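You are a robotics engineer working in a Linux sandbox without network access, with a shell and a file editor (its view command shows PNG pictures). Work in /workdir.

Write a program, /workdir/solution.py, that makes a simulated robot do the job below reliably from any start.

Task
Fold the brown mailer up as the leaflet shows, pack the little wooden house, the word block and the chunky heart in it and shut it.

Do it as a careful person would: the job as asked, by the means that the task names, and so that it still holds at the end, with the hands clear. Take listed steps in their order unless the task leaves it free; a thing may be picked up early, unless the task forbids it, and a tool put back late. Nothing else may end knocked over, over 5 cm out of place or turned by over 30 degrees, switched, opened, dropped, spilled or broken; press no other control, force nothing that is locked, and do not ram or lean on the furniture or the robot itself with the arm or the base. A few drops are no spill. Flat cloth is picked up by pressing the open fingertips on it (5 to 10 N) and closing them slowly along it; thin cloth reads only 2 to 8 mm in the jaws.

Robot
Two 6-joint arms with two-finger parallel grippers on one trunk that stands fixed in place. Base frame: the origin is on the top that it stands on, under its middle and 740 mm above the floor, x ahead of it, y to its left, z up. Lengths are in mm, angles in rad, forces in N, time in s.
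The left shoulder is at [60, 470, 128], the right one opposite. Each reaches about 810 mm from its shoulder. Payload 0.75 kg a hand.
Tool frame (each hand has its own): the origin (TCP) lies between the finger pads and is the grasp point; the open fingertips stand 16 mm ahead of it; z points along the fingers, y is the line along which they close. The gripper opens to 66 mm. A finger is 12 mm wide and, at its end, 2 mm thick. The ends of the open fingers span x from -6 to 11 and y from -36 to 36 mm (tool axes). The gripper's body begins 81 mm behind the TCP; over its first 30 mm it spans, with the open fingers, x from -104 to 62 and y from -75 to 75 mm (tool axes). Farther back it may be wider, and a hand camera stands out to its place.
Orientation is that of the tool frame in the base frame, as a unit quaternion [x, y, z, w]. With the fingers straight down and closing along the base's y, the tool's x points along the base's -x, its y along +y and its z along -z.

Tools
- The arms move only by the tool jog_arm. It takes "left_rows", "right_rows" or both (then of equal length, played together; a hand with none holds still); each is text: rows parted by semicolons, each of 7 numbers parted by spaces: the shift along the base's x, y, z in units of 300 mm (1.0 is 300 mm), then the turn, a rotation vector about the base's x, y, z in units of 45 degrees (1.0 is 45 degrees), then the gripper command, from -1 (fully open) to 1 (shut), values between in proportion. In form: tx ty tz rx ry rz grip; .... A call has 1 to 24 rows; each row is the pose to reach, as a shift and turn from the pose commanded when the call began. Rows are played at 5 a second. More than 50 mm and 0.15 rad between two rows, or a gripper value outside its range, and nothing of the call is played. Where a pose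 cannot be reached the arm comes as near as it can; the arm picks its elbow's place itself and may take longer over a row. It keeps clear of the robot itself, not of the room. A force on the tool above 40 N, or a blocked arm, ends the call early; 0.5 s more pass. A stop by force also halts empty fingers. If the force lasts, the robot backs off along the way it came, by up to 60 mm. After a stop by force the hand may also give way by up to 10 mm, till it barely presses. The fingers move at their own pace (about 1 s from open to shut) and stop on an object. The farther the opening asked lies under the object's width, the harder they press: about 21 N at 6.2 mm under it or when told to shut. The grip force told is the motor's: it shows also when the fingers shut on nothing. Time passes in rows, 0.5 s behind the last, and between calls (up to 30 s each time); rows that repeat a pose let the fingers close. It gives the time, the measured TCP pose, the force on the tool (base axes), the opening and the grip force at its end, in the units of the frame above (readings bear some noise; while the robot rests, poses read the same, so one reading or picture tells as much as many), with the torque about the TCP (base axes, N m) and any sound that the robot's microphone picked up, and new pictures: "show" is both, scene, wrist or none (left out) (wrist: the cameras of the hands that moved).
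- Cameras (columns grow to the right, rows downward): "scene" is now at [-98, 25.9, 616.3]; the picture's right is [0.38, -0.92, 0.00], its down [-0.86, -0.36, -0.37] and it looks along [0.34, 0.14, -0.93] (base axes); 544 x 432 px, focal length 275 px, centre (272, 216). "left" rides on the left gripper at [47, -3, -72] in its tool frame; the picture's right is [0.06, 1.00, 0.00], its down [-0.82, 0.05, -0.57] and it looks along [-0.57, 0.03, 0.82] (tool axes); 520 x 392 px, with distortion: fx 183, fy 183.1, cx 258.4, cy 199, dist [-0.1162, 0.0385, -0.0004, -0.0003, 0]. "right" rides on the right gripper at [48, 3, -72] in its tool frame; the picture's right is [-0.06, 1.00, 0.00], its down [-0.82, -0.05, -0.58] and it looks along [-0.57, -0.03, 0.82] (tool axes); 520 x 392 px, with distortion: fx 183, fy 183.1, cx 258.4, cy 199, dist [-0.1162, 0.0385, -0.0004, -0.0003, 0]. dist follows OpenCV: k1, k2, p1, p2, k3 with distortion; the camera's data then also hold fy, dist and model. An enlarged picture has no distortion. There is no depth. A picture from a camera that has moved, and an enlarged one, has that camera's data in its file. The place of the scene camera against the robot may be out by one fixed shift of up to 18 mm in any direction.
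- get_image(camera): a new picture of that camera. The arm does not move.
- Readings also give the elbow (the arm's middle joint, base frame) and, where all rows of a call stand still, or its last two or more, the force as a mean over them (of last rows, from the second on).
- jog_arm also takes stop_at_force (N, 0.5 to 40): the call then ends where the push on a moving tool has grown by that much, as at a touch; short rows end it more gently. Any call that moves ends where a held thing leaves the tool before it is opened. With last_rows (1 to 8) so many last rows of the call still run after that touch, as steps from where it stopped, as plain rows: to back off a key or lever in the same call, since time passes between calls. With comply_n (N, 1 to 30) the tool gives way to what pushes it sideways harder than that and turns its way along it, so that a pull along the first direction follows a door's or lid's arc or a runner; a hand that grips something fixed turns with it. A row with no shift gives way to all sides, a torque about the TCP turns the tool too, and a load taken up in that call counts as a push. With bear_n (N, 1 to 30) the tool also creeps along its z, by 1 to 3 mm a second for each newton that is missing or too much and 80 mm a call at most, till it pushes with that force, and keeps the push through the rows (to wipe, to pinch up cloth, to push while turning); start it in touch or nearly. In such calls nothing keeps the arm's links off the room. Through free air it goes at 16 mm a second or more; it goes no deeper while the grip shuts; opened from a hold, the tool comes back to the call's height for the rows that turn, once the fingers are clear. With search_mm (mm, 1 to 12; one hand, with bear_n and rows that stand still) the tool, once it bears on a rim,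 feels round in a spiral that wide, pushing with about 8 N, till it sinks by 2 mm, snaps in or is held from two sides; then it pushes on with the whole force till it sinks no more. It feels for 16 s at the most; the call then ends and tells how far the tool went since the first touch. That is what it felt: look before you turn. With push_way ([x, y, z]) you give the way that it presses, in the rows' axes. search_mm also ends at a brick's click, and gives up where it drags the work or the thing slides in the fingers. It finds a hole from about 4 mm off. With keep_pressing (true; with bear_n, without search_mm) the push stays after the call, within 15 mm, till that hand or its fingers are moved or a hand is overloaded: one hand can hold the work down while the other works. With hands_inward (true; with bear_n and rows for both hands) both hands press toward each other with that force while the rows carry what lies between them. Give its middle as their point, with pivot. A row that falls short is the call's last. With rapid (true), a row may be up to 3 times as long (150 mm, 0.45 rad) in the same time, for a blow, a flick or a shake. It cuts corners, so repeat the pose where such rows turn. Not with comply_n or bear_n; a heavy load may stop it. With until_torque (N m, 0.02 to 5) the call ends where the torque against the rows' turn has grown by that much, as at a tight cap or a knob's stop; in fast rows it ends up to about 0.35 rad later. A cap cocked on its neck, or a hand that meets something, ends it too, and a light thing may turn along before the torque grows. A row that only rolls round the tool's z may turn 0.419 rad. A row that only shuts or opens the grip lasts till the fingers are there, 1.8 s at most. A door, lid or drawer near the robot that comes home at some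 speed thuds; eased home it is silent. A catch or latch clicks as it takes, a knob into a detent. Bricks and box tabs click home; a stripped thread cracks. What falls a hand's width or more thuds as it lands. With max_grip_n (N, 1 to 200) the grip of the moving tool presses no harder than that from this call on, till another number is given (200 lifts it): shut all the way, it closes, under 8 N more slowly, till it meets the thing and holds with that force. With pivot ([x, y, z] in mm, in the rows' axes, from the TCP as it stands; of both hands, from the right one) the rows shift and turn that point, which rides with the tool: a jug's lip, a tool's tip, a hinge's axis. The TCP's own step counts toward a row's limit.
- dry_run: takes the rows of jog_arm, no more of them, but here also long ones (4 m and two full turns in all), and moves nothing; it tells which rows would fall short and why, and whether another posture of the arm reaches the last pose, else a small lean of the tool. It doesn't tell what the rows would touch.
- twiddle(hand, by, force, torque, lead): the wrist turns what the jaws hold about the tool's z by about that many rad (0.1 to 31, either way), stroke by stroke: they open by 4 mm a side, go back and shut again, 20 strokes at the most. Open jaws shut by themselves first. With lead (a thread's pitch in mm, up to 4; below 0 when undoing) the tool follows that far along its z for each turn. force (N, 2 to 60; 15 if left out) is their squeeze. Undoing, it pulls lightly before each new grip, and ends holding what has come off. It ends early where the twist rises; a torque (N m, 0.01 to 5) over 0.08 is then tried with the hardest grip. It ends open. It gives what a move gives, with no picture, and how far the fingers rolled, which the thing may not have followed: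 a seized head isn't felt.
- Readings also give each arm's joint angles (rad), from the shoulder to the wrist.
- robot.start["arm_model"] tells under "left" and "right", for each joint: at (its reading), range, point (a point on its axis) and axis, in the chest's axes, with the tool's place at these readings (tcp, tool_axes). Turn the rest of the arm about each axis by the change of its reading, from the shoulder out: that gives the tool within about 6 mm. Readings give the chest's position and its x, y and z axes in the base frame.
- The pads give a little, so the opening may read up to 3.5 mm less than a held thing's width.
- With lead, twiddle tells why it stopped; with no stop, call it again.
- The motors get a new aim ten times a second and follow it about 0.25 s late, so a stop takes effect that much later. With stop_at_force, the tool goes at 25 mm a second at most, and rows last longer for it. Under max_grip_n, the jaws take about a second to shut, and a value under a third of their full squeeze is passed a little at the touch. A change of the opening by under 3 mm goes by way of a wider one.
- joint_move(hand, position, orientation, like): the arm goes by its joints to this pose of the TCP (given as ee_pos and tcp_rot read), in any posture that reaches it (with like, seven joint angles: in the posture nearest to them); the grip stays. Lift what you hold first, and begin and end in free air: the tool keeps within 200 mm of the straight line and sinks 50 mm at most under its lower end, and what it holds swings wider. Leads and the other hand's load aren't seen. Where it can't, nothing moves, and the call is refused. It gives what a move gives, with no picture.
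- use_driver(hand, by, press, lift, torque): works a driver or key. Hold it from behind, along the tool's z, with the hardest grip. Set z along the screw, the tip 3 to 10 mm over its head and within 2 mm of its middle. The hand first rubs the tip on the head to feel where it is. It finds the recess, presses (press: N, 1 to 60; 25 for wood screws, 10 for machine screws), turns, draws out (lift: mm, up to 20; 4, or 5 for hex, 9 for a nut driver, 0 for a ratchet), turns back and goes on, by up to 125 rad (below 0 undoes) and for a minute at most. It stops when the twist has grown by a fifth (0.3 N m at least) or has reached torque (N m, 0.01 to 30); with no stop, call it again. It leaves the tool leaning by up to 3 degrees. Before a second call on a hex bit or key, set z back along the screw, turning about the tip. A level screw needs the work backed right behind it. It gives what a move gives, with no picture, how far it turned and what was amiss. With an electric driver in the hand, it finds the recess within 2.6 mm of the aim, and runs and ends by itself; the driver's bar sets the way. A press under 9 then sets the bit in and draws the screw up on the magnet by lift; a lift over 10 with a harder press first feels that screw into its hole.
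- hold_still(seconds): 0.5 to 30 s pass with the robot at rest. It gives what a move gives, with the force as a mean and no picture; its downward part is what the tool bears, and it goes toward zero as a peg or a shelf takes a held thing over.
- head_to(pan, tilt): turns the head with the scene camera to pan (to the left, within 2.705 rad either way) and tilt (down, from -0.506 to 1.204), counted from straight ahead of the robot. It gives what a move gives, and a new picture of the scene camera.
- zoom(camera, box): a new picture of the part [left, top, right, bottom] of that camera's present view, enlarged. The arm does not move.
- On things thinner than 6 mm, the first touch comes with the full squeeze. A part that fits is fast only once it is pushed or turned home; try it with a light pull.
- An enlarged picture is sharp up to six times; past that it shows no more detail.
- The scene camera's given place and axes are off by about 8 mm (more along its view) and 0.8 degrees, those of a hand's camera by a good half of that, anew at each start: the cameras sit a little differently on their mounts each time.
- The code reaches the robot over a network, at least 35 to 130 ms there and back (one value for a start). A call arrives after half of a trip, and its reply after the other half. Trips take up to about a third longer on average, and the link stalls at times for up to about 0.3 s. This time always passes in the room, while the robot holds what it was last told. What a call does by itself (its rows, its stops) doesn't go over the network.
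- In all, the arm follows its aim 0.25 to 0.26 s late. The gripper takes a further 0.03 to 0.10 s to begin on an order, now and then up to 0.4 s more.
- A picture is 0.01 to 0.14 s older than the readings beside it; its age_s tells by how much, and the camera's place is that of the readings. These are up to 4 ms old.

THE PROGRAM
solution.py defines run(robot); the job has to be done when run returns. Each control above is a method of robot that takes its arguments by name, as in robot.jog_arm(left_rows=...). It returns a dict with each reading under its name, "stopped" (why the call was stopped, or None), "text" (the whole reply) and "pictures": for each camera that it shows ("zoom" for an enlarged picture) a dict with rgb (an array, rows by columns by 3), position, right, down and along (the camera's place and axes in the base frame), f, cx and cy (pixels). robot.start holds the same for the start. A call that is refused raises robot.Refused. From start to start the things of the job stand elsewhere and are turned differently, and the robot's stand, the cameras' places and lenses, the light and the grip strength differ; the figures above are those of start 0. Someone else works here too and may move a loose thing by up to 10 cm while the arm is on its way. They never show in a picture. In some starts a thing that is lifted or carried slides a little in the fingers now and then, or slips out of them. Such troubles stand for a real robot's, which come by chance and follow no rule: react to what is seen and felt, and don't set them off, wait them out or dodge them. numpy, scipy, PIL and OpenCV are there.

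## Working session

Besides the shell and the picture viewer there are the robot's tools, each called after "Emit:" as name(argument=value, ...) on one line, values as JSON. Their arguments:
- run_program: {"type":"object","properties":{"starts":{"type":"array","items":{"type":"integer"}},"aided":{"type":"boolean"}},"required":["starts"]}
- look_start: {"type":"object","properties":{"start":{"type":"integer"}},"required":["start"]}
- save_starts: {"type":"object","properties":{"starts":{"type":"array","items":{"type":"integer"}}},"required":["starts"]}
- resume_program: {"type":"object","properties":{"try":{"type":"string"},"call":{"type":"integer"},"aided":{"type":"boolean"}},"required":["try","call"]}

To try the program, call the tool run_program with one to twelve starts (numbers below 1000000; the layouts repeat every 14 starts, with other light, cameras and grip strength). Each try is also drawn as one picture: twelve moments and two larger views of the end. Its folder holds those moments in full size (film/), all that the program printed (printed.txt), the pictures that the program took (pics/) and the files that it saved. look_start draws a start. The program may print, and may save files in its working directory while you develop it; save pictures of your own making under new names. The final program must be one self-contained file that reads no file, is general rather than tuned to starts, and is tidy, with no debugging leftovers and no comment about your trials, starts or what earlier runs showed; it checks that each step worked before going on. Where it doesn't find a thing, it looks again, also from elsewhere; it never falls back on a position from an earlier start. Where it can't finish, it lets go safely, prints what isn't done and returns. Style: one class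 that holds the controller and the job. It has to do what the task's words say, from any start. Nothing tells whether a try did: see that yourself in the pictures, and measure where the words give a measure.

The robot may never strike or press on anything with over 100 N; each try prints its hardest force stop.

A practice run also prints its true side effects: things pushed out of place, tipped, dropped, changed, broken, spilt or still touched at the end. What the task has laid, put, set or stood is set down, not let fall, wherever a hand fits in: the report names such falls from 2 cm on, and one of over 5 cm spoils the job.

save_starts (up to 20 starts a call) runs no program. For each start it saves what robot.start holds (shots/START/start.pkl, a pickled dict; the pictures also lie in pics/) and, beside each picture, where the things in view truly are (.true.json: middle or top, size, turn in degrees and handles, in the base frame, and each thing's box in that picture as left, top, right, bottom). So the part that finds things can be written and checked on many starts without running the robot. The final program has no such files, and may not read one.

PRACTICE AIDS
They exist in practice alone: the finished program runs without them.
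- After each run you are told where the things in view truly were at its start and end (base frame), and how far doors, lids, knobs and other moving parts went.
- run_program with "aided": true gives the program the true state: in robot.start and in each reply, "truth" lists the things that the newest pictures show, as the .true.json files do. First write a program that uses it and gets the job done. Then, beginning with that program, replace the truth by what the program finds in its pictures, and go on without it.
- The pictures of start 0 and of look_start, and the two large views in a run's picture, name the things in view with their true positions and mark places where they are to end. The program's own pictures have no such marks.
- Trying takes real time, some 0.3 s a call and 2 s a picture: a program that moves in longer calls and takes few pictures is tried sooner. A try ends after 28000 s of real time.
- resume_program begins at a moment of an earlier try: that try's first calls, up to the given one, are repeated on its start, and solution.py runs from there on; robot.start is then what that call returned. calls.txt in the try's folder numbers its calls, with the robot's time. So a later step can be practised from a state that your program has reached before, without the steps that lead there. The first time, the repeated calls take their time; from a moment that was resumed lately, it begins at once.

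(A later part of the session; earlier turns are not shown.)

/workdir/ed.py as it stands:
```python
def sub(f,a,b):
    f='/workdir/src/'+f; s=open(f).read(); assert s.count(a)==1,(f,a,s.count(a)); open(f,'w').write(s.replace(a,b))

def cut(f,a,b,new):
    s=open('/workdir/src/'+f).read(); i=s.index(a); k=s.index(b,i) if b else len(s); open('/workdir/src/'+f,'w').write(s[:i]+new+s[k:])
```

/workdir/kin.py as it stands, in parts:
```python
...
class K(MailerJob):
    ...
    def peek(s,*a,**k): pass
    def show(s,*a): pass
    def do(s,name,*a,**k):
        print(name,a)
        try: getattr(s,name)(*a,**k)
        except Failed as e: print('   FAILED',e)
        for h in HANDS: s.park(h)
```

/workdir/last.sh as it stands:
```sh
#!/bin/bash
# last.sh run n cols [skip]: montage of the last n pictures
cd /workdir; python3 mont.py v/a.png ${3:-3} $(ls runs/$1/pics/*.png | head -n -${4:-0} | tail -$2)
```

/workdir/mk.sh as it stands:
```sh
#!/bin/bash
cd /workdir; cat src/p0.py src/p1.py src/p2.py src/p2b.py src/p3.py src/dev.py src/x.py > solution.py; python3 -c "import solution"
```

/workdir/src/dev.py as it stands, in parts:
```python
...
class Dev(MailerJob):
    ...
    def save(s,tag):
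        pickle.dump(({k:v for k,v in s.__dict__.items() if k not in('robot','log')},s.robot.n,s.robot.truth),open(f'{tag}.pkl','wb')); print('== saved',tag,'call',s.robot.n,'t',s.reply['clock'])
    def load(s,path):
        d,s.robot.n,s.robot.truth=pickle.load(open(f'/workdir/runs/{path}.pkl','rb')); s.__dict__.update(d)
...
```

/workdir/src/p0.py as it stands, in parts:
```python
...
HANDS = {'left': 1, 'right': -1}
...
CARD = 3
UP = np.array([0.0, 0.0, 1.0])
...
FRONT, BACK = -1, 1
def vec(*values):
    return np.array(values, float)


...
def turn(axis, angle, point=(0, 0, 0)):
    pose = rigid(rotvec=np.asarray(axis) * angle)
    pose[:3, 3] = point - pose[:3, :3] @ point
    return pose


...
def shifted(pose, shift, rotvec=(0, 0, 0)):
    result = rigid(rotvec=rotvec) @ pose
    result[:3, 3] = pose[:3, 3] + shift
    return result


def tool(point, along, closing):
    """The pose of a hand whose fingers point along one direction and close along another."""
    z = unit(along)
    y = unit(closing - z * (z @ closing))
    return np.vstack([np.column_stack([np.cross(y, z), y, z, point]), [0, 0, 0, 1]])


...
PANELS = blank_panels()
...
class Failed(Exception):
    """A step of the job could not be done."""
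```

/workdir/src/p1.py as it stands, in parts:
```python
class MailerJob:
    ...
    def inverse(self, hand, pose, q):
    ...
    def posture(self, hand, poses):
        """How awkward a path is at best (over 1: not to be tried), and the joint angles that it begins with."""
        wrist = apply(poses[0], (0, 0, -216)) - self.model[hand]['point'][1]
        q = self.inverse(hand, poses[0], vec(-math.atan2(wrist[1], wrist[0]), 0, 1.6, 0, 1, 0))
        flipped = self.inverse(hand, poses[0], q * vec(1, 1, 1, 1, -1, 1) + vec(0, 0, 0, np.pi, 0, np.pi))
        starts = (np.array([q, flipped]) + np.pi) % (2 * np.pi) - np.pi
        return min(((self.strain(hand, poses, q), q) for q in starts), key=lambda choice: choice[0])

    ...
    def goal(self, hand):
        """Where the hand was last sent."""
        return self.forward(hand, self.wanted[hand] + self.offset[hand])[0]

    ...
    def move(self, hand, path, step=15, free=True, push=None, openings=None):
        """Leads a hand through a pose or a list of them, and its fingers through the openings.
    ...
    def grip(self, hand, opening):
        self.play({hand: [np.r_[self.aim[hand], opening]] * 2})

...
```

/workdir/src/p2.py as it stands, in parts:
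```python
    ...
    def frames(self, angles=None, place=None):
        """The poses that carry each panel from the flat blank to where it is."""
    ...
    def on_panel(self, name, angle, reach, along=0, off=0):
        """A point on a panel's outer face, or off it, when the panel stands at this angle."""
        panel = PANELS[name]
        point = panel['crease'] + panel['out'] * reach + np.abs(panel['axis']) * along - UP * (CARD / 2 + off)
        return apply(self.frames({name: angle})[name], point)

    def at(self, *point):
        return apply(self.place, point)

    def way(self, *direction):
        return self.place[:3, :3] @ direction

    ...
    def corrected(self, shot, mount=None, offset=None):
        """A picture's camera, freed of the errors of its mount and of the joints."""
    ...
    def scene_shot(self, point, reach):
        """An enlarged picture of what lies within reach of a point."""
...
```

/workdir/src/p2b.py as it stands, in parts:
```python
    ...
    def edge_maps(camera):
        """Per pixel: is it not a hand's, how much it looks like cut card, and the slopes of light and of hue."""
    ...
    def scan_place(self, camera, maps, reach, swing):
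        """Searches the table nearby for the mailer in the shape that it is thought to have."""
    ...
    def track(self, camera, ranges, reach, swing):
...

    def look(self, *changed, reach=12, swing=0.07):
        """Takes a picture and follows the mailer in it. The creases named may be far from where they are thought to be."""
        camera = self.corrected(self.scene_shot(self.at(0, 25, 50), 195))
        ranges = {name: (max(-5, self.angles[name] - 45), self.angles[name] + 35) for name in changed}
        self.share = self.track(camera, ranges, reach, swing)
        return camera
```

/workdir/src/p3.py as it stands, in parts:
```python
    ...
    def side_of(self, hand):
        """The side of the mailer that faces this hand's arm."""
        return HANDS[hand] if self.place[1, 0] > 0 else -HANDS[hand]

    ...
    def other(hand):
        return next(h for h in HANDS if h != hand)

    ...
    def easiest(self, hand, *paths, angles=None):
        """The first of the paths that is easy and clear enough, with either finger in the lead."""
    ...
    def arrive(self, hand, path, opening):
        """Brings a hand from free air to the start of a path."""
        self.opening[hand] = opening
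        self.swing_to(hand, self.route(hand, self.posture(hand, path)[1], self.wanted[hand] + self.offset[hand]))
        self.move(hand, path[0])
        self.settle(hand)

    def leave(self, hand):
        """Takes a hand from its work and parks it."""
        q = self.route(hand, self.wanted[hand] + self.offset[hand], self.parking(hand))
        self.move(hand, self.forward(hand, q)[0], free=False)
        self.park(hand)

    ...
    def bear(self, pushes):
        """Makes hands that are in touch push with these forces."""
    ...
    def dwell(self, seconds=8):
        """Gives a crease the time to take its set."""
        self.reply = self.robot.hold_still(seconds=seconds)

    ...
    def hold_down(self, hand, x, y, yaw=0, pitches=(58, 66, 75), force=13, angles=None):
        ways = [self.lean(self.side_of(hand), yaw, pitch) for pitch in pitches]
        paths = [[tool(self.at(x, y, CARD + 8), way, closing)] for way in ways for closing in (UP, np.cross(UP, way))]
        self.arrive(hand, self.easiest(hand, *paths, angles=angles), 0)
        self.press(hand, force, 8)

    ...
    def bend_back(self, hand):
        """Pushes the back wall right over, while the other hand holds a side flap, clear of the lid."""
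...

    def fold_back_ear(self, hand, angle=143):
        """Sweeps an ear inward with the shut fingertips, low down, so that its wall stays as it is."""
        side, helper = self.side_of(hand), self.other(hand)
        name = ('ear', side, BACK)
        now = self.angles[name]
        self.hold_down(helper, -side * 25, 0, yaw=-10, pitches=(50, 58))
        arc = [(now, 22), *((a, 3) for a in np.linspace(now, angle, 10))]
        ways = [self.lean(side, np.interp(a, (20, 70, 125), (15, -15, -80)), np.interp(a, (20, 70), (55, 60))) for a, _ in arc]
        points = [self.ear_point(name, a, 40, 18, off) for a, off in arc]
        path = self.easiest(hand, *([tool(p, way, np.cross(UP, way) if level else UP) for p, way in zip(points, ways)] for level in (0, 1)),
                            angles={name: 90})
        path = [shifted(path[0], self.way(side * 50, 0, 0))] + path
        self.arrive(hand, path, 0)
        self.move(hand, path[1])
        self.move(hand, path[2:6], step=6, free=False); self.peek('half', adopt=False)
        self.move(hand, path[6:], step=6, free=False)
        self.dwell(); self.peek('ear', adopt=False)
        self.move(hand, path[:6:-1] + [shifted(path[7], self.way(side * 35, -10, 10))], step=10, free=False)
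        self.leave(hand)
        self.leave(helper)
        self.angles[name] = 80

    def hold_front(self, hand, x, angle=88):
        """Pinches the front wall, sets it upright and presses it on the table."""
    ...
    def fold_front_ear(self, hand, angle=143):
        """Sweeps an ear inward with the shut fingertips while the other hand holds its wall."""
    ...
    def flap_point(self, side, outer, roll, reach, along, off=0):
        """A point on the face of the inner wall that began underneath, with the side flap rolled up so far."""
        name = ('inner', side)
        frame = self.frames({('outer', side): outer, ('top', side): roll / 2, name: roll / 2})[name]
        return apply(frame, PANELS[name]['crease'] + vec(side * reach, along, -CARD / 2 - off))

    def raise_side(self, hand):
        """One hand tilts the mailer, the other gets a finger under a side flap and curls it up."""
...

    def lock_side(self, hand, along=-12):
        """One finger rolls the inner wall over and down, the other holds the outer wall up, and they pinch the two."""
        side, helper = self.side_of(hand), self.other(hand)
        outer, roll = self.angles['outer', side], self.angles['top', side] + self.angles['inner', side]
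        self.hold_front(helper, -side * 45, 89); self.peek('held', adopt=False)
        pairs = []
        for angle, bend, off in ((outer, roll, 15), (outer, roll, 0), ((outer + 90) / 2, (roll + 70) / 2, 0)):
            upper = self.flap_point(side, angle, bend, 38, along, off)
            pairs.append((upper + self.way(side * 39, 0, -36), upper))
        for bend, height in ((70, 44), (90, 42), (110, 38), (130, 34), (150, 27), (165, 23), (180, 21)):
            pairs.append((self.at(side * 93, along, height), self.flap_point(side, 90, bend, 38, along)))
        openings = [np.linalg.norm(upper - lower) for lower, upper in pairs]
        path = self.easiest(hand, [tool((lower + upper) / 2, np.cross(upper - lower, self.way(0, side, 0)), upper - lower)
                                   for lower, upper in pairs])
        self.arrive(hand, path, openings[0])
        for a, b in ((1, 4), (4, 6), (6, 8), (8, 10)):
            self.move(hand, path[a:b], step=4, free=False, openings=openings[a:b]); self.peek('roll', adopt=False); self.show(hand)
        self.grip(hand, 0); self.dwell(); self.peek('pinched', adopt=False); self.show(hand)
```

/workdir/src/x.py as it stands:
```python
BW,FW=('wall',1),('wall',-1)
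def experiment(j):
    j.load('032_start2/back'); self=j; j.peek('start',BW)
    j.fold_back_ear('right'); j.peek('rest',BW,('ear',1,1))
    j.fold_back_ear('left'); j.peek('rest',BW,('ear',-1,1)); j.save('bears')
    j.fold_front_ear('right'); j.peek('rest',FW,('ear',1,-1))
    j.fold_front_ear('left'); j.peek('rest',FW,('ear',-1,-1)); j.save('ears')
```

```bash
cd /workdir && cat > e_.py <<'EOF'
from ed import sub,cut
cut('p3.py',"    def lock_side(","        self.arrive(hand, path, openings[0])",'''    def lock_side(self, hand):
        """One finger rolls the inner wall over and down, the other holds the outer wall up, and they pinch the two."""
        side, helper = self.side_of(hand), self.other(hand)
        outer, roll = self.angles['outer', side], self.angles['top', side] + self.angles['inner', side]
        self.hold_front(helper, -side * 45, 89); self.peek('held', adopt=False)
        pairs = []
        for angle, bend, off in ((outer, roll, 15), (outer, roll, 0), ((outer + 90) / 2, (roll + 70) / 2, 0)):
            upper = self.flap_point(side, angle, bend, 38, 0, off)
            pairs.append((upper + self.way(side * 39, 0, -36), upper))
        for bend in (70, 90, 110, 130, 150, 165, 180):
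            upper = self.flap_point(side, 90, bend, 38, 0)
            pairs.append((self.at(side * 93, 0, min(42, upper[2])), upper))
        openings = [np.linalg.norm(upper - lower) for lower, upper in pairs]
        poses = [tool((lower + upper) / 2, np.cross(upper - lower, self.way(0, side, 0)), upper - lower) for lower, upper in pairs]
        paths = [[shifted(pose, self.way(0, along, 0), pose[:3, 1] * math.radians(lean) * np.sign(pose[:3, 0] @ self.way(0, 1, 0)))
                  for pose in poses] for along, lean in ((-12, 0), (-6, 12), (0, 25))]
        path = self.easiest(hand, *paths, angles={('outer', side): 90, ('top', side): 90, ('inner', side): 90})
        self.dbg = paths
''')
EOF
python3 e_.py; ./mk.sh; cat > t.py <<'EOF'
from kin import *
for x,y in ((203,-27),(200,-60)):
    print('=====',x,y)
    j=K(x,y,FW=77,BW=75,epb=82,emb=82,epf=89,emf=89)
    for h in HANDS:
        s=j.side_of(h); j.angles.update({('outer',s):54,('top',s):25,('inner',s):25})
        j.do('lock_side',h);  j.angles.update({('outer',s):90,('top',s):90,('inner',s):90})
        if y==-27:
          print(j.dbg[2][-1][:3,2])
          for flip in (0,1):
            P=[p@turn(UP,np.pi*flip) for p in j.dbg[0]]; q=j.posture(h,P)[1]; print([np.degrees(q:=j.inverse(h,p,q)).round().astype(int).tolist() for p in P[::3]])
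print(np.degrees(j.model['left']['range']).T)
EOF
python3 t.py
```

```text
===== 203 -27
lock_side ('left',)
    easiest right 9.0/28 *0.6/28
    easiest left 9.0/19 0.5/-5:lid@9 2.1/15 2.1/15 *0.6/16 0.6/16
[ 0.4  0.  -0.9]
[[57, -9, 140, 64, 24, -178], [65, 5, 126, 60, 19, -168], [73, 23, 92, 0, 65, -107], [72, 22, 97, 0, 61, -108]]
[[57, -9, 140, 64, 24, 2], [65, 5, 126, 60, 19, 12], [73, 23, 92, 0, 65, 73], [72, 22, 97, 0, 61, 72]]
lock_side ('right',)
    easiest left *0.4/28 0.5/28
    easiest right 0.4/-5:lid@9 9.0/19 2.6/15 9.0/15 0.9/15 *0.9/16
    route right 5.83/40:i+@0 9.00/44:i+@0 9.00/44:i+@0 9.00/44:i+@0 9.00/44:i+@0 9.00/44:i+@0 9.00/44:i+@0 9.00/44:i+@0 9.00/40:i+@0
[ 0.4  0.  -0.9]
[[48, -17, 148, 64, 31, -4], [60, -2, 136, 67, 21, 1], [70, 14, 106, 0, 60, 70], [70, 14, 110, 0, 56, 70]]
[[48, -17, 148, 64, 30, 176], [60, -2, 136, 67, 21, 181], [70, 14, 106, 0, 60, 250], [70, 14, 110, 0, 56, 250]]
===== 200 -60
lock_side ('left',)
    easiest right 9.0/28 0.7/28 9.0/37 *0.3/31
    easiest left 3.1/4:hand@6 0.5/-5:lid@9 2.3/-5:hand@6 2.2/-5:hand@6 *0.8/-3:hand@6 0.6/-3:hand@6
lock_side ('right',)
    easiest left *0.4/28 0.4/28
    easiest right *0.7/-5:lid@9 9.0/19 1.9/15 9.0/15 2.2/15 2.1/16
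[[-175. -104.    2. -175. -105. -175.]
 [ 175.   70.  178.  175.  126.  175.]]
```

```bash
cd /workdir && cat > e_.py <<'EOF'
from ed import sub,cut
cut('p3.py',"        paths = [[shifted(pose, self.way(0, along, 0), pose","        path = self.easiest",'''        paths = [[shifted(pose, self.way(0, along, 0), pose[:3, 1] * lean * np.sign(pose[:3, 0] @ self.way(0, 1, 0)))
                  for pose, lean in zip(poses, np.radians(np.interp(range(10), (3, 7), leans)))]
                 for along, leans in ((-12, (0, 0)), (-3, (0, 22)), (-3, (-12, 22)), (-3, (22, 22)))]
''')
sub('p3.py',"        self.dbg = paths\n","")
EOF
python3 e_.py; cat > src/x.py <<'EOF'
BW,FW=('wall',1),('wall',-1)
def flap(s): return ('outer',s),('top',s),('inner',s)
def experiment(j):
    j.load('033_start2/ears'); self=j
    j.raise_side('right'); j.peek('rest',*flap(1)); j.save('curled')
    j.lock_side('right'); j.save('pinched')
    j.grip('right',30); j.dwell(2); j.peek('open',adopt=False)
EOF
./mk.sh; cat > t.py <<'EOF'
from kin import *
for x,y in ((203,-27),(200,-60)):
    print('=====',x,y)
    j=K(x,y,FW=77,BW=75,epb=82,emb=82,epf=89,emf=89)
    for h in HANDS:
        s=j.side_of(h); j.angles.update({('outer',s):54,('top',s):25,('inner',s):25})
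        j.do('lock_side',h);  j.angles.update({('outer',s):90,('top',s):90,('inner',s):90})
EOF
python3 t.py
```

```text
===== 203 -27
lock_side ('left',)
    easiest right 9.0/28 *0.6/28
    easiest left 9.0/19 0.5/-5:lid@9 9.0/16 *0.5/12
lock_side ('right',)
    easiest left *0.4/28 0.5/28
    easiest right 0.4/-5:lid@9 9.0/19 *0.4/12 9.0/16
===== 200 -60
lock_side ('left',)
    easiest right 9.0/28 0.7/28 9.0/37 *0.3/31
    easiest left 3.1/4:hand@6 0.5/-5:lid@9 9.0/-3:hand@6 *0.5/-3:hand@6 9.0/-4:hand@6 0.3/-4:hand@6 0.7/-4:hand@6 0.8/-4:hand@6
lock_side ('right',)
    easiest left *0.4/28 0.4/28
    easiest right 0.7/-5:lid@9 9.0/19 *0.5/12 9.0/16
```

Emit:
resume_program(try="033_start2", call=287, aided=true)

```text
start 2: the program ran to its end; ended at 928 s after 56 calls; force stops 0; side effects: mailer front is still touched; mailer right side is still touched; mailer right inner is still touched; picture: runs/034_start2/film.png
truly, at the start (base frame, mm): brown mailer middle [222.0, -42.0, 2.0], turned 91.0 degrees; little wooden house middle [217.0, 343.0, 13.0], turned -102.0 degrees; brown mailer inside top [218.0, -42.0, 3.0], turned 91.0 degrees; word block middle [209.0, 264.0, 13.0], turned 169.0 degrees; chunky heart middle [225.0, 424.0, 13.0], turned -178.0 degrees; brown mailer front wall middle [303.0, -41.0, 2.0], turned to 0.0 degrees (shut 90.0, open 0.0); brown mailer right front ear middle [300.0, 70.0, 2.0], turned to -0.0 degrees (shut 90.0, open 0.0); brown mailer right outer wall middle [221.0, 78.0, 2.0], turned to -0.0 degrees (shut 90.0, open 0.0); brown mailer right wall top middle [220.0, 110.0, 2.0], turned to 0.0 degrees (shut 90.0, open 0.0); brown mailer right inner wall middle [220.0, 141.0, 2.0], turned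 to 0.0 degrees (shut 90.0, open 0.0); brown mailer left front ear middle [303.0, -151.0, 2.0], turned to -0.0 degrees (shut 90.0, open 0.0); brown mailer back wall middle [141.0, -43.0, 2.0], turned to -0.0 degrees (shut 90.0, open 0.0); brown mailer right back ear middle [141.0, 68.0, 2.0], turned to 0.0 degrees (shut 90.0, open 0.0); brown mailer left outer wall middle [224.0, -161.0, 2.0], turned to -0.0 degrees (shut 90.0, open 0.0); brown mailer left wall top middle [224.0, -193.0, 2.0], turned to 0.0 degrees (shut 90.0, open 0.0); brown mailer left back ear middle [144.0, -153.0, 2.0], turned to 0.0 degrees (shut 90.0, open 0.0)
truly, at the end (base frame, mm): brown mailer middle [207.0, -22.0, 2.0], turned -86.0 degrees; little wooden house middle [217.0, 343.0, 13.0], turned -102.0 degrees; brown mailer inside top [211.0, -21.0, 3.0], turned -86.0 degrees; word block middle [209.0, 264.0, 13.0], turned 169.0 degrees; chunky heart middle [225.0, 424.0, 13.0], turned -178.0 degrees; brown mailer right inner wall middle [212.0, -92.0, 40.0], turned to 96.8 degrees (shut 90.0, open 0.0); brown mailer right wall top middle [214.0, -111.0, 61.0], turned to 49.6 degrees (shut 90.0, open 0.0); brown mailer right outer wall middle [214.0, -113.0, 30.0], turned to 88.6 degrees (shut 90.0, open 0.0); brown mailer right front ear middle [183.0, -111.0, 29.0], turned to 89.3 degrees (shut 90.0, open 0.0); brown mailer left front ear middle [170.0, 64.0, 29.0], turned to 88.2 degrees (shut 90.0, open 0.0); brown mailer right back ear middle [252.0, -106.0, 34.0], turned to 88.9 degrees (shut 90.0, open 0.0); brown mailer front wall middle [154.0, -25.0, 30.0], turned to 88.9 degrees (shut 90.0, open 0.0); brown mailer left outer wall middle [198.0, 98.0, 2.0], turned to 0.7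 degrees (shut 90.0, open 0.0); brown mailer left back ear middle [239.0, 72.0, 34.0], turned to 82.4 degrees (shut 90.0, open 0.0); brown mailer back wall middle [268.0, -17.0, 29.0], turned to 73.0 degrees (shut 90.0, open 0.0); brown mailer right lid wing middle [298.0, -115.0, 105.0], turned to 0.9 degrees (shut 90.0, open 0.0)
truly, parts that move: brown mailer front wall turns from 90 (shut) to 0 (open) degrees: 0 at the start, 0 to 88.9 on the way, 88.9 at the end; brown mailer right front ear turns from 90 (shut) to 0 (open) degrees: -0 at the start, -0 to 151.6 on the way, 89.3 at the end; brown mailer right outer wall turns from 90 (shut) to 0 (open) degrees: -0 at the start, -0 to 96.1 on the way, 88.6 at the end; brown mailer right wall top turns from 90 (shut) to 0 (open) degrees: 0 at the start, 0 to 70.1 on the way, 49.6 at the end; brown mailer right inner wall turns from 90 (shut) to 0 (open) degrees: 0 at the start, 0 to 96.9 on the way, 96.8 at the end; brown mailer left front ear turns from 90 (shut) to 0 (open) degrees: -0 at the start, -0 to 149.1 on the way, 88.2 at the end; brown mailer back wall turns from 90 (shut) to 0 (open) degrees: -0 at the start, -0 to 84.9 on the way, 73 at the end; brown mailer right back ear turns from 90 (shut) to 0 (open) degrees: 0 at the start, -0.8 to 139.2 on the way, 88.9 at the end
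    easiest right 0.3/13 *0.4/45
    easiest left *0.7/17 0.7/28 0.9/31 1.0/37 1.1/43 1.2/44
#297 tilted: moved [-2.3  2.7] 0.7 tilt7 TRUE BW=73 FW=75 e+b=82 e+f=89 e-b=82 e-f=88 o-=4 w-=-5
#301 under: moved [-3.   2.3] 0.5 tilt7 TRUE BW=73 FW=75 e+b=82 e+f=89 e-b=82 e-f=88 o-=4
#305 down: moved [-0.4  2.4] 0.8 TRUE BW=73 FW=75 e+b=82 e+f=89 e-b=82 e-f=88 i+=4 o+=9 t+=5
#308 half: moved [-1.   2.4] 0.8 TRUE BW=73 FW=75 e+b=85 e+f=89 e-b=82 e-f=88 i+=6 o+=78 t+=7
#311 curled: moved [-1.6  2.5] 0.6 TRUE BW=72 FW=75 e+b=114 e+f=116 e-f=88 i+=12 o+=96 t+=60
#321 rest: moved [-2.2  2.1] 0.6 SEEN 0.93 BW=74 FW=73 e+b=82 e+f=89 e-b=83 e-f=89 i+=12 o+=55 t+=24 w-=-5 | ERR [ 0.1 -0.3] 0.1 i+=10 t+=-9
== saved curled call 321 t 873.2
    easiest left *0.6/28 9.0/28
#332 held: moved [-5.   1.2] 0.2 TRUE BW=72 FW=89 e+f=89 e-b=82 e-f=88 o+=54 w-=-5
    easiest right 0.4/-1:w+@9 9.0/18 *0.4/12 9.0/17
#338 roll: moved [-4.   1.8] 0.0 TRUE BW=72 FW=89 e+b=96 e+f=90 e-b=82 e-f=88 i+=8 o+=90 t+=55
    r tip [70.9 -1.7 61.6] err [-1.5  1.3  1.4] F [ 4.9 -1.3  0.7] w 54.6 q [ 57   0 133  65  24  -4]
#341 roll: moved [-4.  2.] 0.2 TRUE BW=73 FW=89 e+b=101 e+f=90 e-b=82 e-f=88 i+=33 o+=90 t+=67
    r tip [67.8 -1.9 52.3] err [-3.3  1.1  5.9] F [ 4.4 -1.8  3.7] w 45.7 q [ 73   6 116  -9  41  73]
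   >> 342 stopped in row 17 (right hand): the held thing left the tool; the commanded pose is now the measured one
   STOP 342 stopped in row 17 (right hand): the held thing left the tool; the commanded pose is now the measured one
FAILED stopped in row 17 (right hand): the held thing left the tool; the commanded pose is now the measured one
#343 failed: moved [-3.6  2.1] 0.1 TRUE BW=73 FW=89 e+b=89 e+f=89 e-b=82 e-f=88 i+=97 o+=89 t+=50
    l tip [-48.4 -51.3  28.4] err [0. 0. 0.] F [1.  0.  0.8] w 1.8 q [ 76  12 118  14  22 -20]
    r tip [75.3 -2.2 34.8] err [0. 0. 0.] F [ 1.5 -0.4  0.7] w 29.8 q [ 80  12 113 -27  50  90]
```

```bash
cd /workdir; ./last.sh 034_start2 6 3; cat > e_.py <<'EOF'
from ed import sub,cut
sub('p3.py',"""        for a, b in ((1, 4), (4, 6), (6, 8), (8, 10)):
            self.move(hand, path[a:b], step=4, free=False, openings=openings[a:b]); self.peek('roll', adopt=False); self.show(hand)
        self.grip(hand, 0); self.dwell(); self.peek('pinched', adopt=False); self.show(hand)
""","""        self.move(hand, path[1:4], step=4, free=False, openings=openings[1:4])
        for pose, opening in zip(path[4:], openings[4:]):
            self.work(hand, pose, opening)
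        self.grip(hand, 0); self.peek('pinched', adopt=False); self.show(hand)

    def work(self, hand, pose, opening):
        \"\"\"A move in which the card may give way between the fingers, which ends a call early.\"\"\"
        for _ in range(3):
            try:
                return self.move(hand, pose, step=4, free=False, openings=[opening])
            except Failed as stop:
                if 'left the tool' not in str(stop):
                    raise
""")
EOF
python3 e_.py; cat > src/x.py <<'EOF'
BW,FW=('wall',1),('wall',-1)
def flap(s): return ('outer',s),('top',s),('inner',s)
def experiment(j):
    j.load('034_start2/curled'); self=j
    j.lock_side('right'); j.save('pinched')
    for f in (8,16,26):
        j.bear({'right':-UP*f}); j.dwell(3); j.peek(f'press{f}',adopt=False); j.show('right')
    j.bear({'right':-UP*3})
    j.grip('right',30); j.dwell(2); j.peek('open',adopt=False)
EOF
./mk.sh
```

```text
(no output)
```

View /workdir/v/a.png

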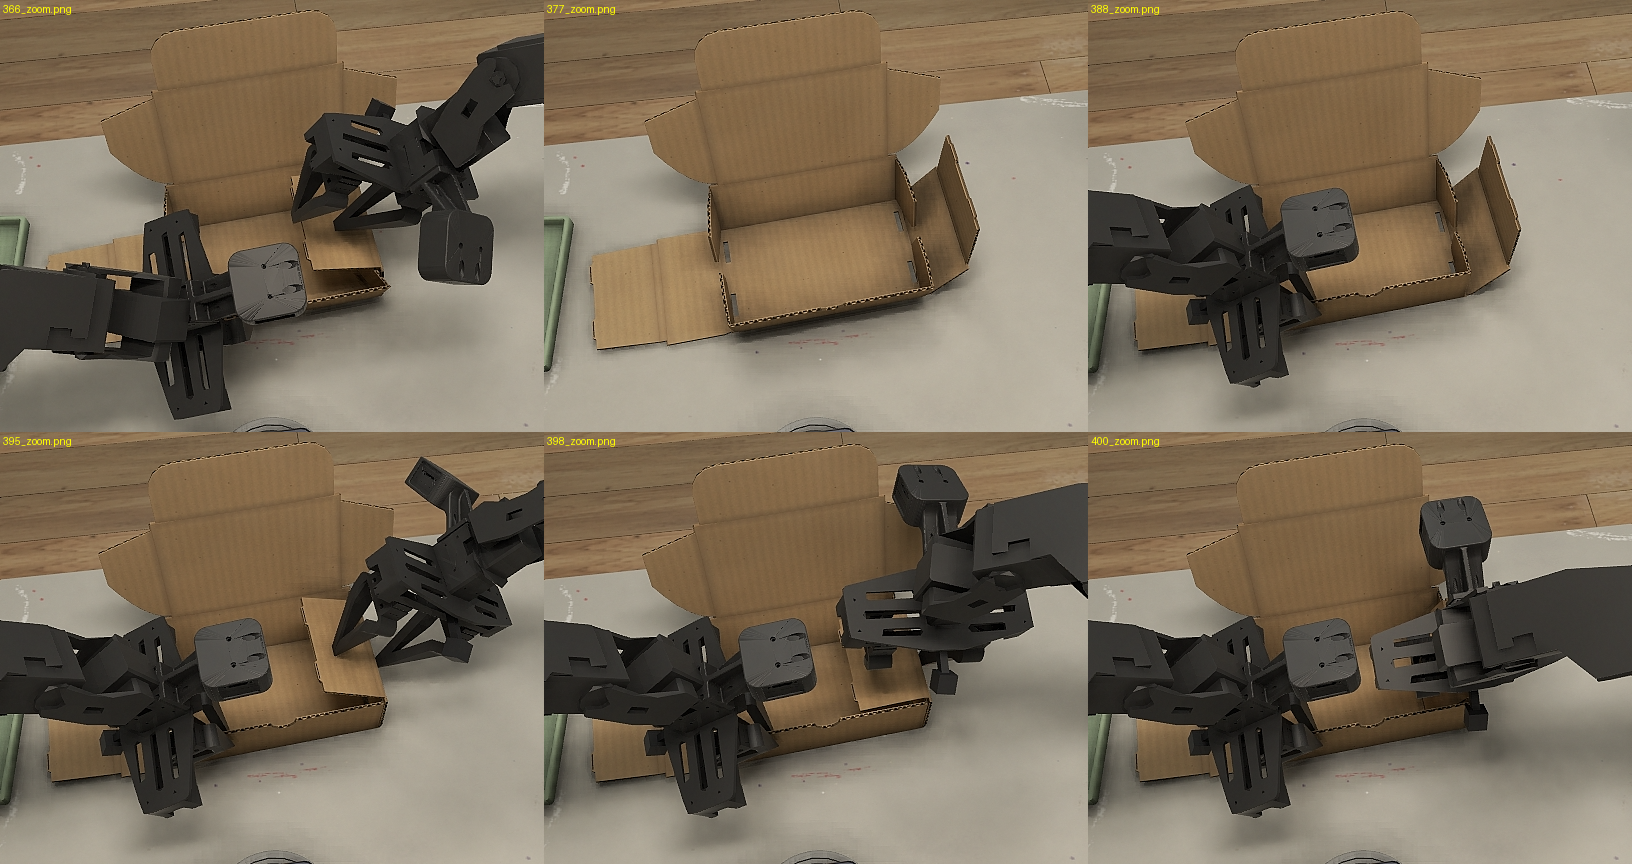

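Emit:
resume_program(try="034_start2", call=321, aided=true)

```text
start 2: the program ran to its end; ended at 953 s after 38 calls; force stops 0; side effects: mailer front is still touched; mailer right inner is still touched; picture: runs/035_start2/film.png
truly, at the start (base frame, mm): brown mailer middle [222.0, -42.0, 2.0], turned 91.0 degrees; little wooden house middle [217.0, 343.0, 13.0], turned -102.0 degrees; brown mailer inside top [218.0, -42.0, 3.0], turned 91.0 degrees; word block middle [209.0, 264.0, 13.0], turned 169.0 degrees; chunky heart middle [225.0, 424.0, 13.0], turned -178.0 degrees; brown mailer front wall middle [303.0, -41.0, 2.0], turned to 0.0 degrees (shut 90.0, open 0.0); brown mailer right front ear middle [300.0, 70.0, 2.0], turned to -0.0 degrees (shut 90.0, open 0.0); brown mailer right outer wall middle [221.0, 78.0, 2.0], turned to -0.0 degrees (shut 90.0, open 0.0); brown mailer right wall top middle [220.0, 110.0, 2.0], turned to 0.0 degrees (shut 90.0, open 0.0); brown mailer right inner wall middle [220.0, 141.0, 2.0], turned to 0.0 degrees (shut 90.0, open 0.0); brown mailer left front ear middle [303.0, -151.0, 2.0], turned to -0.0 degrees (shut 90.0, open 0.0); brown mailer back wall middle [141.0, -43.0, 2.0], turned to -0.0 degrees (shut 90.0, open 0.0); brown mailer right back ear middle [141.0, 68.0, 2.0], turned to 0.0 degrees (shut 90.0, open 0.0); brown mailer left outer wall middle [224.0, -161.0, 2.0], turned to -0.0 degrees (shut 90.0, open 0.0); brown mailer left wall top middle [224.0, -193.0, 2.0], turned to 0.0 degrees (shut 90.0, open 0.0); brown mailer left back ear middle [144.0, -153.0, 2.0], turned to 0.0 degrees (shut 90.0, open 0.0)
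truly, at the end (base frame, mm): brown mailer middle [204.0, -24.0, 2.0], turned -87.0 degrees; little wooden house middle [217.0, 343.0, 13.0], turned -102.0 degrees; brown mailer inside top [208.0, -24.0, 3.0], turned -87.0 degrees; word block middle [209.0, 264.0, 13.0], turned 169.0 degrees; chunky heart middle [225.0, 424.0, 13.0], turned -178.0 degrees; brown mailer right wall top middle [210.0, -113.0, 61.0], turned to 51.6 degrees (shut 90.0, open 0.0); brown mailer right inner wall middle [209.0, -100.0, 37.0], turned to 108.0 degrees (shut 90.0, open 0.0); brown mailer right outer wall middle [210.0, -115.0, 30.0], turned to 89.1 degrees (shut 90.0, open 0.0); brown mailer right front ear middle [179.0, -114.0, 30.0], turned to 89.4 degrees (shut 90.0, open 0.0); brown mailer left front ear middle [169.0, 62.0, 30.0], turned to 88.2 degrees (shut 90.0, open 0.0); brown mailer right back ear middle [245.0, -110.0, 32.0], turned to 89.2 degrees (shut 90.0, open 0.0); brown mailer front wall middle [151.0, -27.0, 30.0], turned to 88.4 degrees (shut 90.0, open 0.0); brown mailer left outer wall middle [198.0, 95.0, 2.0], turned to 0.7 degrees (shut 90.0, open 0.0); brown mailer left back ear middle [235.0, 68.0, 33.0], turned to 82.4 degrees (shut 90.0, open 0.0); brown mailer right lid wing middle [283.0, -120.0, 108.0], turned to 0.9 degrees (shut 90.0, open 0.0); brown mailer back wall middle [262.0, -21.0, 30.0], turned to 79.3 degrees (shut 90.0, open 0.0)
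truly, parts that move: brown mailer front wall turns from 90 (shut) to 0 (open) degrees: 0 at the start, 0 to 88.7 on the way, 88.4 at the end; brown mailer right front ear turns from 90 (shut) to 0 (open) degrees: -0 at the start, -0 to 116.9 on the way, 89.4 at the end; brown mailer right outer wall turns from 90 (shut) to 0 (open) degrees: -0 at the start, -0 to 96 on the way, 89.1 at the end; brown mailer right wall top turns from 90 (shut) to 0 (open) degrees: 0 at the start, 0 to 69.8 on the way, 51.6 at the end; brown mailer right inner wall turns from 90 (shut) to 0 (open) degrees: 0 at the start, 0 to 123.8 on the way, 108 at the end; brown mailer left front ear turns from 90 (shut) to 0 (open) degrees: -0 at the start, -0 to 88.3 on the way, 88.2 at the end; brown mailer back wall turns from 90 (shut) to 0 (open) degrees: -0 at the start, -0 to 79.3 on the way, 79.3 at the end; brown mailer right back ear turns from 90 (shut) to 0 (open) degrees: 0 at the start, 0 to 113.8 on the way, 89.2 at the end
    easiest left *0.6/28 9.0/28
#333 held: moved [-2.7  0.5] -0.1 TRUE BW=72 FW=88 e+f=89 e-b=82 e-f=88 o+=54 w-=-5
    easiest right 0.4/-1:w+@9 9.0/20 *0.4/12 9.0/19
   >> 341 stopped in row 6 (right hand): the held thing left the tool; the commanded pose is now the measured one
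   STOP 341 stopped in row 6 (right hand): the held thing left the tool; the commanded pose is now the measured one
#346 pinched: moved [-3.4  1.5] 0.5 TRUE BW=74 FW=89 e+b=89 e+f=90 e-b=82 e-f=88 i+=115 o+=90 t+=46
    r tip [80.1 -1.9 32.7] err [-7.8  1.1 12.1] F [-9.7  0.7  4.3] w 17.8 q [ 80  11 115 -28  48  91]
== saved pinched call 346 t 932.0
#349 press8: moved [-3.1  1.1] 0.4 TRUE BW=75 FW=89 e+b=89 e+f=90 e-b=82 e-f=88 i+=115 o+=90 t+=48
    r tip [80.9 -2.2 32.3] err [ 0.8 -0.2 -0.4] F [-0.9  1.6  4. ] w 16.8 q [ 80  11 115 -27  48  91]
#352 press16: moved [-2.5  0.5] 0.0 TRUE BW=77 FW=89 e+b=90 e+f=90 e-b=82 e-f=88 i+=123 o+=90 t+=55
    r tip [85.1 -3.8 30.7] err [ 4.2 -1.7 -1.6] F [1.2 3.1 8.5] w 8.6 q [ 79  11 115 -25  49  89]
#355 press26: moved [-1.3 -0.2] -1.0 TRUE BW=79 FW=89 e+b=90 e+f=90 e-b=82 e-f=88 i+=121 o+=90 t+=58
    r tip [86.4 -6.  29.8] err [ 1.3 -2.2 -0.9] F [-4.6  5.3 13.7] w 8.2 q [ 78  11 115 -23  49  88]
#359 open: moved [-1.2 -0.6] -0.8 TRUE BW=79 FW=88 e+b=89 e+f=89 e-b=82 e-f=88 i+=108 o+=89 t+=52
```

```bash
cd /workdir
cat > src/x.py <<'EOF'
BW,FW=('wall',1),('wall',-1)
def flap(s): return ('outer',s),('top',s),('inner',s)
def experiment(j):
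    j.load('032_start2/back'); self=j; j.peek('start',BW)
    hand='right'
    name, side, helper = ('wall', FRONT), self.side_of(hand), self.other(hand)
    now, x = self.angles[name], side * 45
    self.hold_down(helper, -20, 8, yaw=-5, pitches=(50, 58), angles={name: 135})
    places = [(now, 15), *((a, 0) for a in np.linspace(now, 146, 6))]
    ways = [self.lean(side, yaw, pitch) for yaw, pitch in ((-55, 55), (-40, 50), (-25, 45))]
    path = self.easiest(hand, *([tool(self.on_panel(name, a, 45, x, off), way, closing) for a, off in places]
                                for way in ways for closing in (UP, np.cross(UP, way))), angles={name: 135})
    self.arrive(hand, path, 0)
    self.move(hand, path[1:], step=6, free=False)
    for f in (7,13,19,25):
        self.bear({hand: self.way(0,.35,-.94) * f}); self.dwell(4); self.peek(f'over{f}', adopt=False); j.show(hand)
    self.dwell(4)
    self.move(hand, path[-2::-1], step=10, free=False)
    self.leave(hand); self.leave(helper); j.peek('rest',FW); j.save('walls')
EOF
./mk.sh
```

```text
(no output)
```

Emit:
resume_program(try="032_start2", call=169, aided=true)

```text
start 2: the program ran to its end; ended at 504 s after 29 calls; force stops 0; side effects: none; picture: runs/036_start2/film.png
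truly, at the start (base frame, mm): brown mailer middle [222.0, -42.0, 2.0], turned 91.0 degrees; little wooden house middle [217.0, 343.0, 13.0], turned -102.0 degrees; brown mailer inside top [218.0, -42.0, 3.0], turned 91.0 degrees; word block middle [209.0, 264.0, 13.0], turned 169.0 degrees; chunky heart middle [225.0, 424.0, 13.0], turned -178.0 degrees; brown mailer front wall middle [303.0, -41.0, 2.0], turned to 0.0 degrees (shut 90.0, open 0.0); brown mailer right front ear middle [300.0, 70.0, 2.0], turned to -0.0 degrees (shut 90.0, open 0.0); brown mailer right outer wall middle [221.0, 78.0, 2.0], turned to -0.0 degrees (shut 90.0, open 0.0); brown mailer right wall top middle [220.0, 110.0, 2.0], turned to 0.0 degrees (shut 90.0, open 0.0); brown mailer right inner wall middle [220.0, 141.0, 2.0], turned to 0.0 degrees (shut 90.0, open 0.0); brown mailer left front ear middle [303.0, -151.0, 2.0], turned to -0.0 degrees (shut 90.0, open 0.0); brown mailer back wall middle [141.0, -43.0, 2.0], turned to -0.0 degrees (shut 90.0, open 0.0); brown mailer right back ear middle [141.0, 68.0, 2.0], turned to 0.0 degrees (shut 90.0, open 0.0); brown mailer left outer wall middle [224.0, -161.0, 2.0], turned to -0.0 degrees (shut 90.0, open 0.0); brown mailer left wall top middle [224.0, -193.0, 2.0], turned to 0.0 degrees (shut 90.0, open 0.0); brown mailer left back ear middle [144.0, -153.0, 2.0], turned to 0.0 degrees (shut 90.0, open 0.0)
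truly, at the end (base frame, mm): brown mailer middle [203.0, -30.0, 2.0], turned -77.0 degrees; little wooden house middle [217.0, 343.0, 13.0], turned -102.0 degrees; brown mailer inside top [207.0, -29.0, 3.0], turned -77.0 degrees; word block middle [209.0, 264.0, 13.0], turned 169.0 degrees; chunky heart middle [225.0, 424.0, 13.0], turned -178.0 degrees; order tray middle [217.0, 343.0, 8.0], turned 174.0 degrees; brown mailer right inner wall middle [243.0, -208.0, 2.0], turned to 0.6 degrees (shut 90.0, open 0.0); brown mailer right lid wing middle [304.0, -110.0, 106.0], turned to 1.2 degrees (shut 90.0, open 0.0); brown mailer right wall top middle [236.0, -178.0, 2.0], turned to 0.6 degrees (shut 90.0, open 0.0); brown mailer left lid wing middle [263.0, 86.0, 106.0], turned to -4.6 degrees (shut 90.0, open 0.0); brown mailer right front ear middle [171.0, -150.0, 28.0], turned to -1.2 degrees (shut 90.0, open 0.0); brown mailer right back ear middle [286.0, -125.0, 28.0], turned to -0.7 degrees (shut 90.0, open 0.0); brown mailer right outer wall middle [229.0, -147.0, 2.0], turned to 0.1 degrees (shut 90.0, open 0.0); brown mailer left inner wall middle [163.0, 148.0, 3.0], turned to 0.8 degrees (shut 90.0, open 0.0); brown mailer left back ear middle [238.0, 91.0, 27.0], turned to -0.9 degrees (shut 90.0, open 0.0); brown mailer left wall top middle [170.0, 118.0, 2.0], turned to 0.7 degrees (shut 90.0, open 0.0)
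truly, parts that move: brown mailer front wall turns from 90 (shut) to 0 (open) degrees: 0 at the start, 0 to 136.7 on the way, 81.1 at the end; brown mailer right front ear turns from 90 (shut) to 0 (open) degrees: -0 at the start, -4 to -0 on the way, -1.2 at the end; brown mailer right outer wall turns from 90 (shut) to 0 (open) degrees: -0 at the start, -0 to 0.2 on the way, 0.1 at the end; brown mailer right wall top turns from 90 (shut) to 0 (open) degrees: 0 at the start, 0 to 1.2 on the way, 0.6 at the end; brown mailer right inner wall turns from 90 (shut) to 0 (open) degrees: 0 at the start, 0 to 0.8 on the way, 0.6 at the end; brown mailer left front ear turns from 90 (shut) to 0 (open) degrees: -0 at the start, -4 to 0.2 on the way, -1.2 at the end; brown mailer back wall turns from 90 (shut) to 0 (open) degrees: -0 at the start, -0 to 80.8 on the way, 74 at the end; brown mailer right back ear turns from 90 (shut) to 0 (open) degrees: 0 at the start, -0.8 to 0 on the way, -0.7 at the end
#170 start: moved [0. 0.] 0.0 SEEN 0.91 BW=81 FW=75 w-=-4 | ERR [ 0.1 -0.5] 0.2 
    easiest left 1.0/7:w-@0 1.0/-8:w-@0 1.0/-8:w-@0 1.0/-8:w-@0 *0.5/6:lid@0 0.5/-10:w-@0 0.5/-9:lid@0 0.5/-9:lid@0
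    easiest right *0.4/57 9.0/47
#181 over7: moved [-3.5  4.1] 4.9 TRUE BW=77 FW=127
    r tip [ 41.1 -22.1  36.2] err [ 0.   0.5 -0.3] F [-3.1 -6.  10.7] w 0.0 q [ 87   7 126 126 -34  -1]
#184 over13: moved [-3.3  4.3] 5.3 TRUE BW=77 FW=127
    r tip [ 42.9 -22.6  34.6] err [ 1.8 -0.5 -1.6] F [-4.5 -7.8 11.2] w 0.0 q [ 86   7 126 127 -33  -1]
#187 over19: moved [-3.1  4.7] 6.6 TRUE BW=76 FW=131
    r tip [ 47.  -19.9  31.3] err [ 4.1  2.7 -3.3] F [-4.4 -8.3 13.9] w 0.0 q [ 86   7 127 128 -34  -1]
#190 over25: moved [-2.2  5.4] 9.0 TRUE BW=74 FW=136 e+f=-4 e-f=-4
    r tip [ 54.2 -15.1  26.9] err [ 7.2  4.8 -4.4] F [-6.9 -9.1 15.8] w 0.0 q [ 85   8 127 129 -34  -1]
#198 rest: moved [-3.   3.4] 9.8 SEEN 0.33 BW=77 FW=69 e+b=-5 i+=-22 o+=12 o-=5 w+=5 | ERR [ 4.8 -0.8] -3.8 e+b=-5 i+=-22 o+=12 w+=4 w-=8
== saved walls call 198 t 503.8
```

```bash
cd /workdir
cat > e_.py <<'EOF'
from ed import sub,cut
cut('p2b.py',"    def look(",None,'''    def look(self, *changed):
        """Follows the mailer in a new picture, and searches for it if it is not where it was.

        The creases named may be far from the angles that they are thought to have.
        """
        place, angles = self.place, dict(self.angles)
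        near = {name: (max(-5, angles[name] - 45), angles[name] + 35) for name in changed}
        wide = {**{name: (max(-5, angle - 25), angle + 25) for name, angle in angles.items() if angle > 10}, **near}
        best = (0, place, angles)
        for attempt, (ranges, reach, swing) in enumerate(((near, 12, 0.07), (wide, 35, 0.3), (wide, 140, 0.8))):
            self.place, self.angles = place, dict(angles)
            if reach > 50:
                camera = self.corrected(self.scene_shot(self.at(0, 25, 50), 310))
                self.scan_place(camera, self.edge_maps(camera), reach, swing)
                reach, swing = 12, 0.07
            if attempt != 1:
                camera = self.corrected(self.scene_shot(self.at(0, 25, 50), 195))
            share = self.track(camera, ranges, reach, swing)
            best = max(best, (share, self.place, self.angles), key=lambda choice: choice[0])
            if share > 0.8:
                break
        self.share, self.place, self.angles = best
        if self.share < 0.6:
            self.place, self.angles = place, angles
            raise Failed('the mailer could not be made out')
        return camera
''')
sub('p3.py',"    def fold_back_ear(",'''    def hold_back(self, hand, angle=88, force=4):
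        """Pinches the lid from the side, across its wing, and sets the back wall upright with it."""
        name, side = ('wall', BACK), self.side_of(hand)
        frame = self.frames()['lid']
        upright = self.frames({name: angle})['lid'] @ np.linalg.inv(frame)
        grasps = []
        for reach, x, pitch in ((20, 68, 15), (30, 72, 28)):
            pointing = frame[:3, :3] @ vec(-side * math.cos(math.radians(pitch)), -math.sin(math.radians(pitch)), 0)
            pose = tool(self.on_panel('lid', self.angles['lid'], reach, side * x, -CARD / 2), pointing, frame[:3, 2])
            grasps.append([shifted(pose, -pointing * 70), pose, upright @ pose])
        grasp = self.easiest(hand, *grasps)
        self.arrive(hand, grasp, 50)
        self.move(hand, grasp[1])
        self.move(hand, shifted(grasp[1], frame[:3, 2] * 2), step=3, openings=[0])
        self.grip(hand, 0)
        self.move(hand, grasp[2], step=4, free=False, push=-UP * force)
        self.angles[name] = angle

    def release_back(self, hand):
        self.grip(hand, 60)
        pose = self.goal(hand)
        self.move(hand, shifted(pose, -pose[:3, 2] * 75), free=False)
        self.leave(hand)

    def fold_back_ear(''')
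sub('p3.py',"        self.hold_down(helper, -side * 25, 0, yaw=-10, pitches=(50, 58))\n","        self.hold_back(helper, 85); self.peek('held', adopt=False)\n")
sub('p3.py',"""        self.leave(hand)
        self.leave(helper)
        self.angles[name] = 80

    def hold_front""","""        self.leave(hand)
        self.release_back(helper)
        self.angles[name] = 80

    def hold_front""")
sub('p3.py',"        self.hold_front(helper, -side * 45, 89); self.peek('held', adopt=False)","        self.hold_back(helper, 90); self.peek('held', adopt=False)")
EOF
python3 e_.py; cat > src/x.py <<'EOF'
BW,FW=('wall',1),('wall',-1)
def flap(s): return ('outer',s),('top',s),('inner',s)
def experiment(j):
    j.load('036_start2/walls'); self=j; j.angles={n:0. for n in PANELS}; j.angles.update({BW:74,FW:81}); j.peek('start',BW)
    j.bend_back('right'); j.peek('rest',BW); j.save('back')
    j.fold_back_ear('right'); j.peek('rest',BW,('ear',1,1))
    j.fold_back_ear('left'); j.peek('rest',BW,('ear',-1,1)); j.save('bears')
    j.fold_front_ear('right'); j.peek('rest',FW,('ear',1,-1))
    j.fold_front_ear('left'); j.peek('rest',FW,('ear',-1,-1)); j.save('ears')
EOF
./mk.sh; cat > t.py <<'EOF'
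from kin import *
for x,y,yaw in ((203,-30,-77),(200,-60,-90)):
    print('=====',x,y)
    j=K(x,y,yaw,FW=81,BW=81)
    for h in HANDS: j.do('fold_back_ear',h); j.angles['wall',1]=81
    for h in HANDS:
        s=j.side_of(h); j.angles.update({('outer',s):54,('top',s):25,('inner',s):25}); j.angles['wall',1]=81
        j.do('lock_side',h);  j.angles.update({('outer',s):90,('top',s):90,('inner',s):90})
EOF
python3 t.py
```

```text
===== 203 -30
fold_back_ear ('left',)
    easiest right *0.2/11 0.2/5:table@1
    easiest left 9.0/10 9.0/10 *0.7/3:tuck@10 9.0/5:w-@1
fold_back_ear ('right',)
    easiest left 0.3/5:table@1 *0.2/11
    easiest right 9.0/10 9.0/10 *0.6/3:tuck@10 9.0/7:w+@1
lock_side ('left',)
    easiest right *0.2/11 0.2/5:table@1
    easiest left 1.6/10:lid@4 1.5/-5:lid@6 1.4/4:w-@3 1.4/-7:tuck@6 1.9/-5:w-@4 0.4/-7:tuck@6 1.0/27 *0.4/-0:lid@7
lock_side ('right',)
    easiest left 0.4/5:table@1 *0.2/11
    easiest right *0.3/-5:lid@8 9.0/10:lid@4 0.3/-7:tuck@6 9.0/1:w+@3 0.2/-7:tuck@6 9.0/-5:w+@4 9.0/-0:lid@6 9.0/27
===== 200 -60
fold_back_ear ('left',)
    easiest right *0.2/11 0.2/5:table@1
    easiest left 9.0/10 9.0/10 *0.5/3:tuck@10 9.0/5:w-@1
fold_back_ear ('right',)
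    easiest left 0.2/5:table@1 *0.2/11
    easiest right 9.0/10 9.0/10 *0.7/3:tuck@10 9.0/7:w+@1
    route right 2.43/43:o+@0 9.00/60:o+@0 9.00/60:o+@0 7.52/60:o+@0 9.00/54:o+@0 1.19/51:o+@0 4.53/50:o+@0 9.00/57:o+@0 4.56/50:o+@0
lock_side ('left',)
    easiest right *0.2/11 0.2/5:table@1
    easiest left 3.1/10:lid@4 0.5/-4:lid@6 9.0/4:w-@3 0.5/-7:tuck@6 9.0/-5:w-@4 0.3/-7:tuck@6 *0.7/27 0.8/-0:lid@6
lock_side ('right',)
    easiest left 0.2/5:table@1 *0.2/11
    easiest right *0.7/-4:lid@6 9.0/10:lid@4 0.5/-7:tuck@6 9.0/1:w+@3 0.3/-7:tuck@6 9.0/-5:w+@4 2.2/-0:lid@6 2.2/27
```

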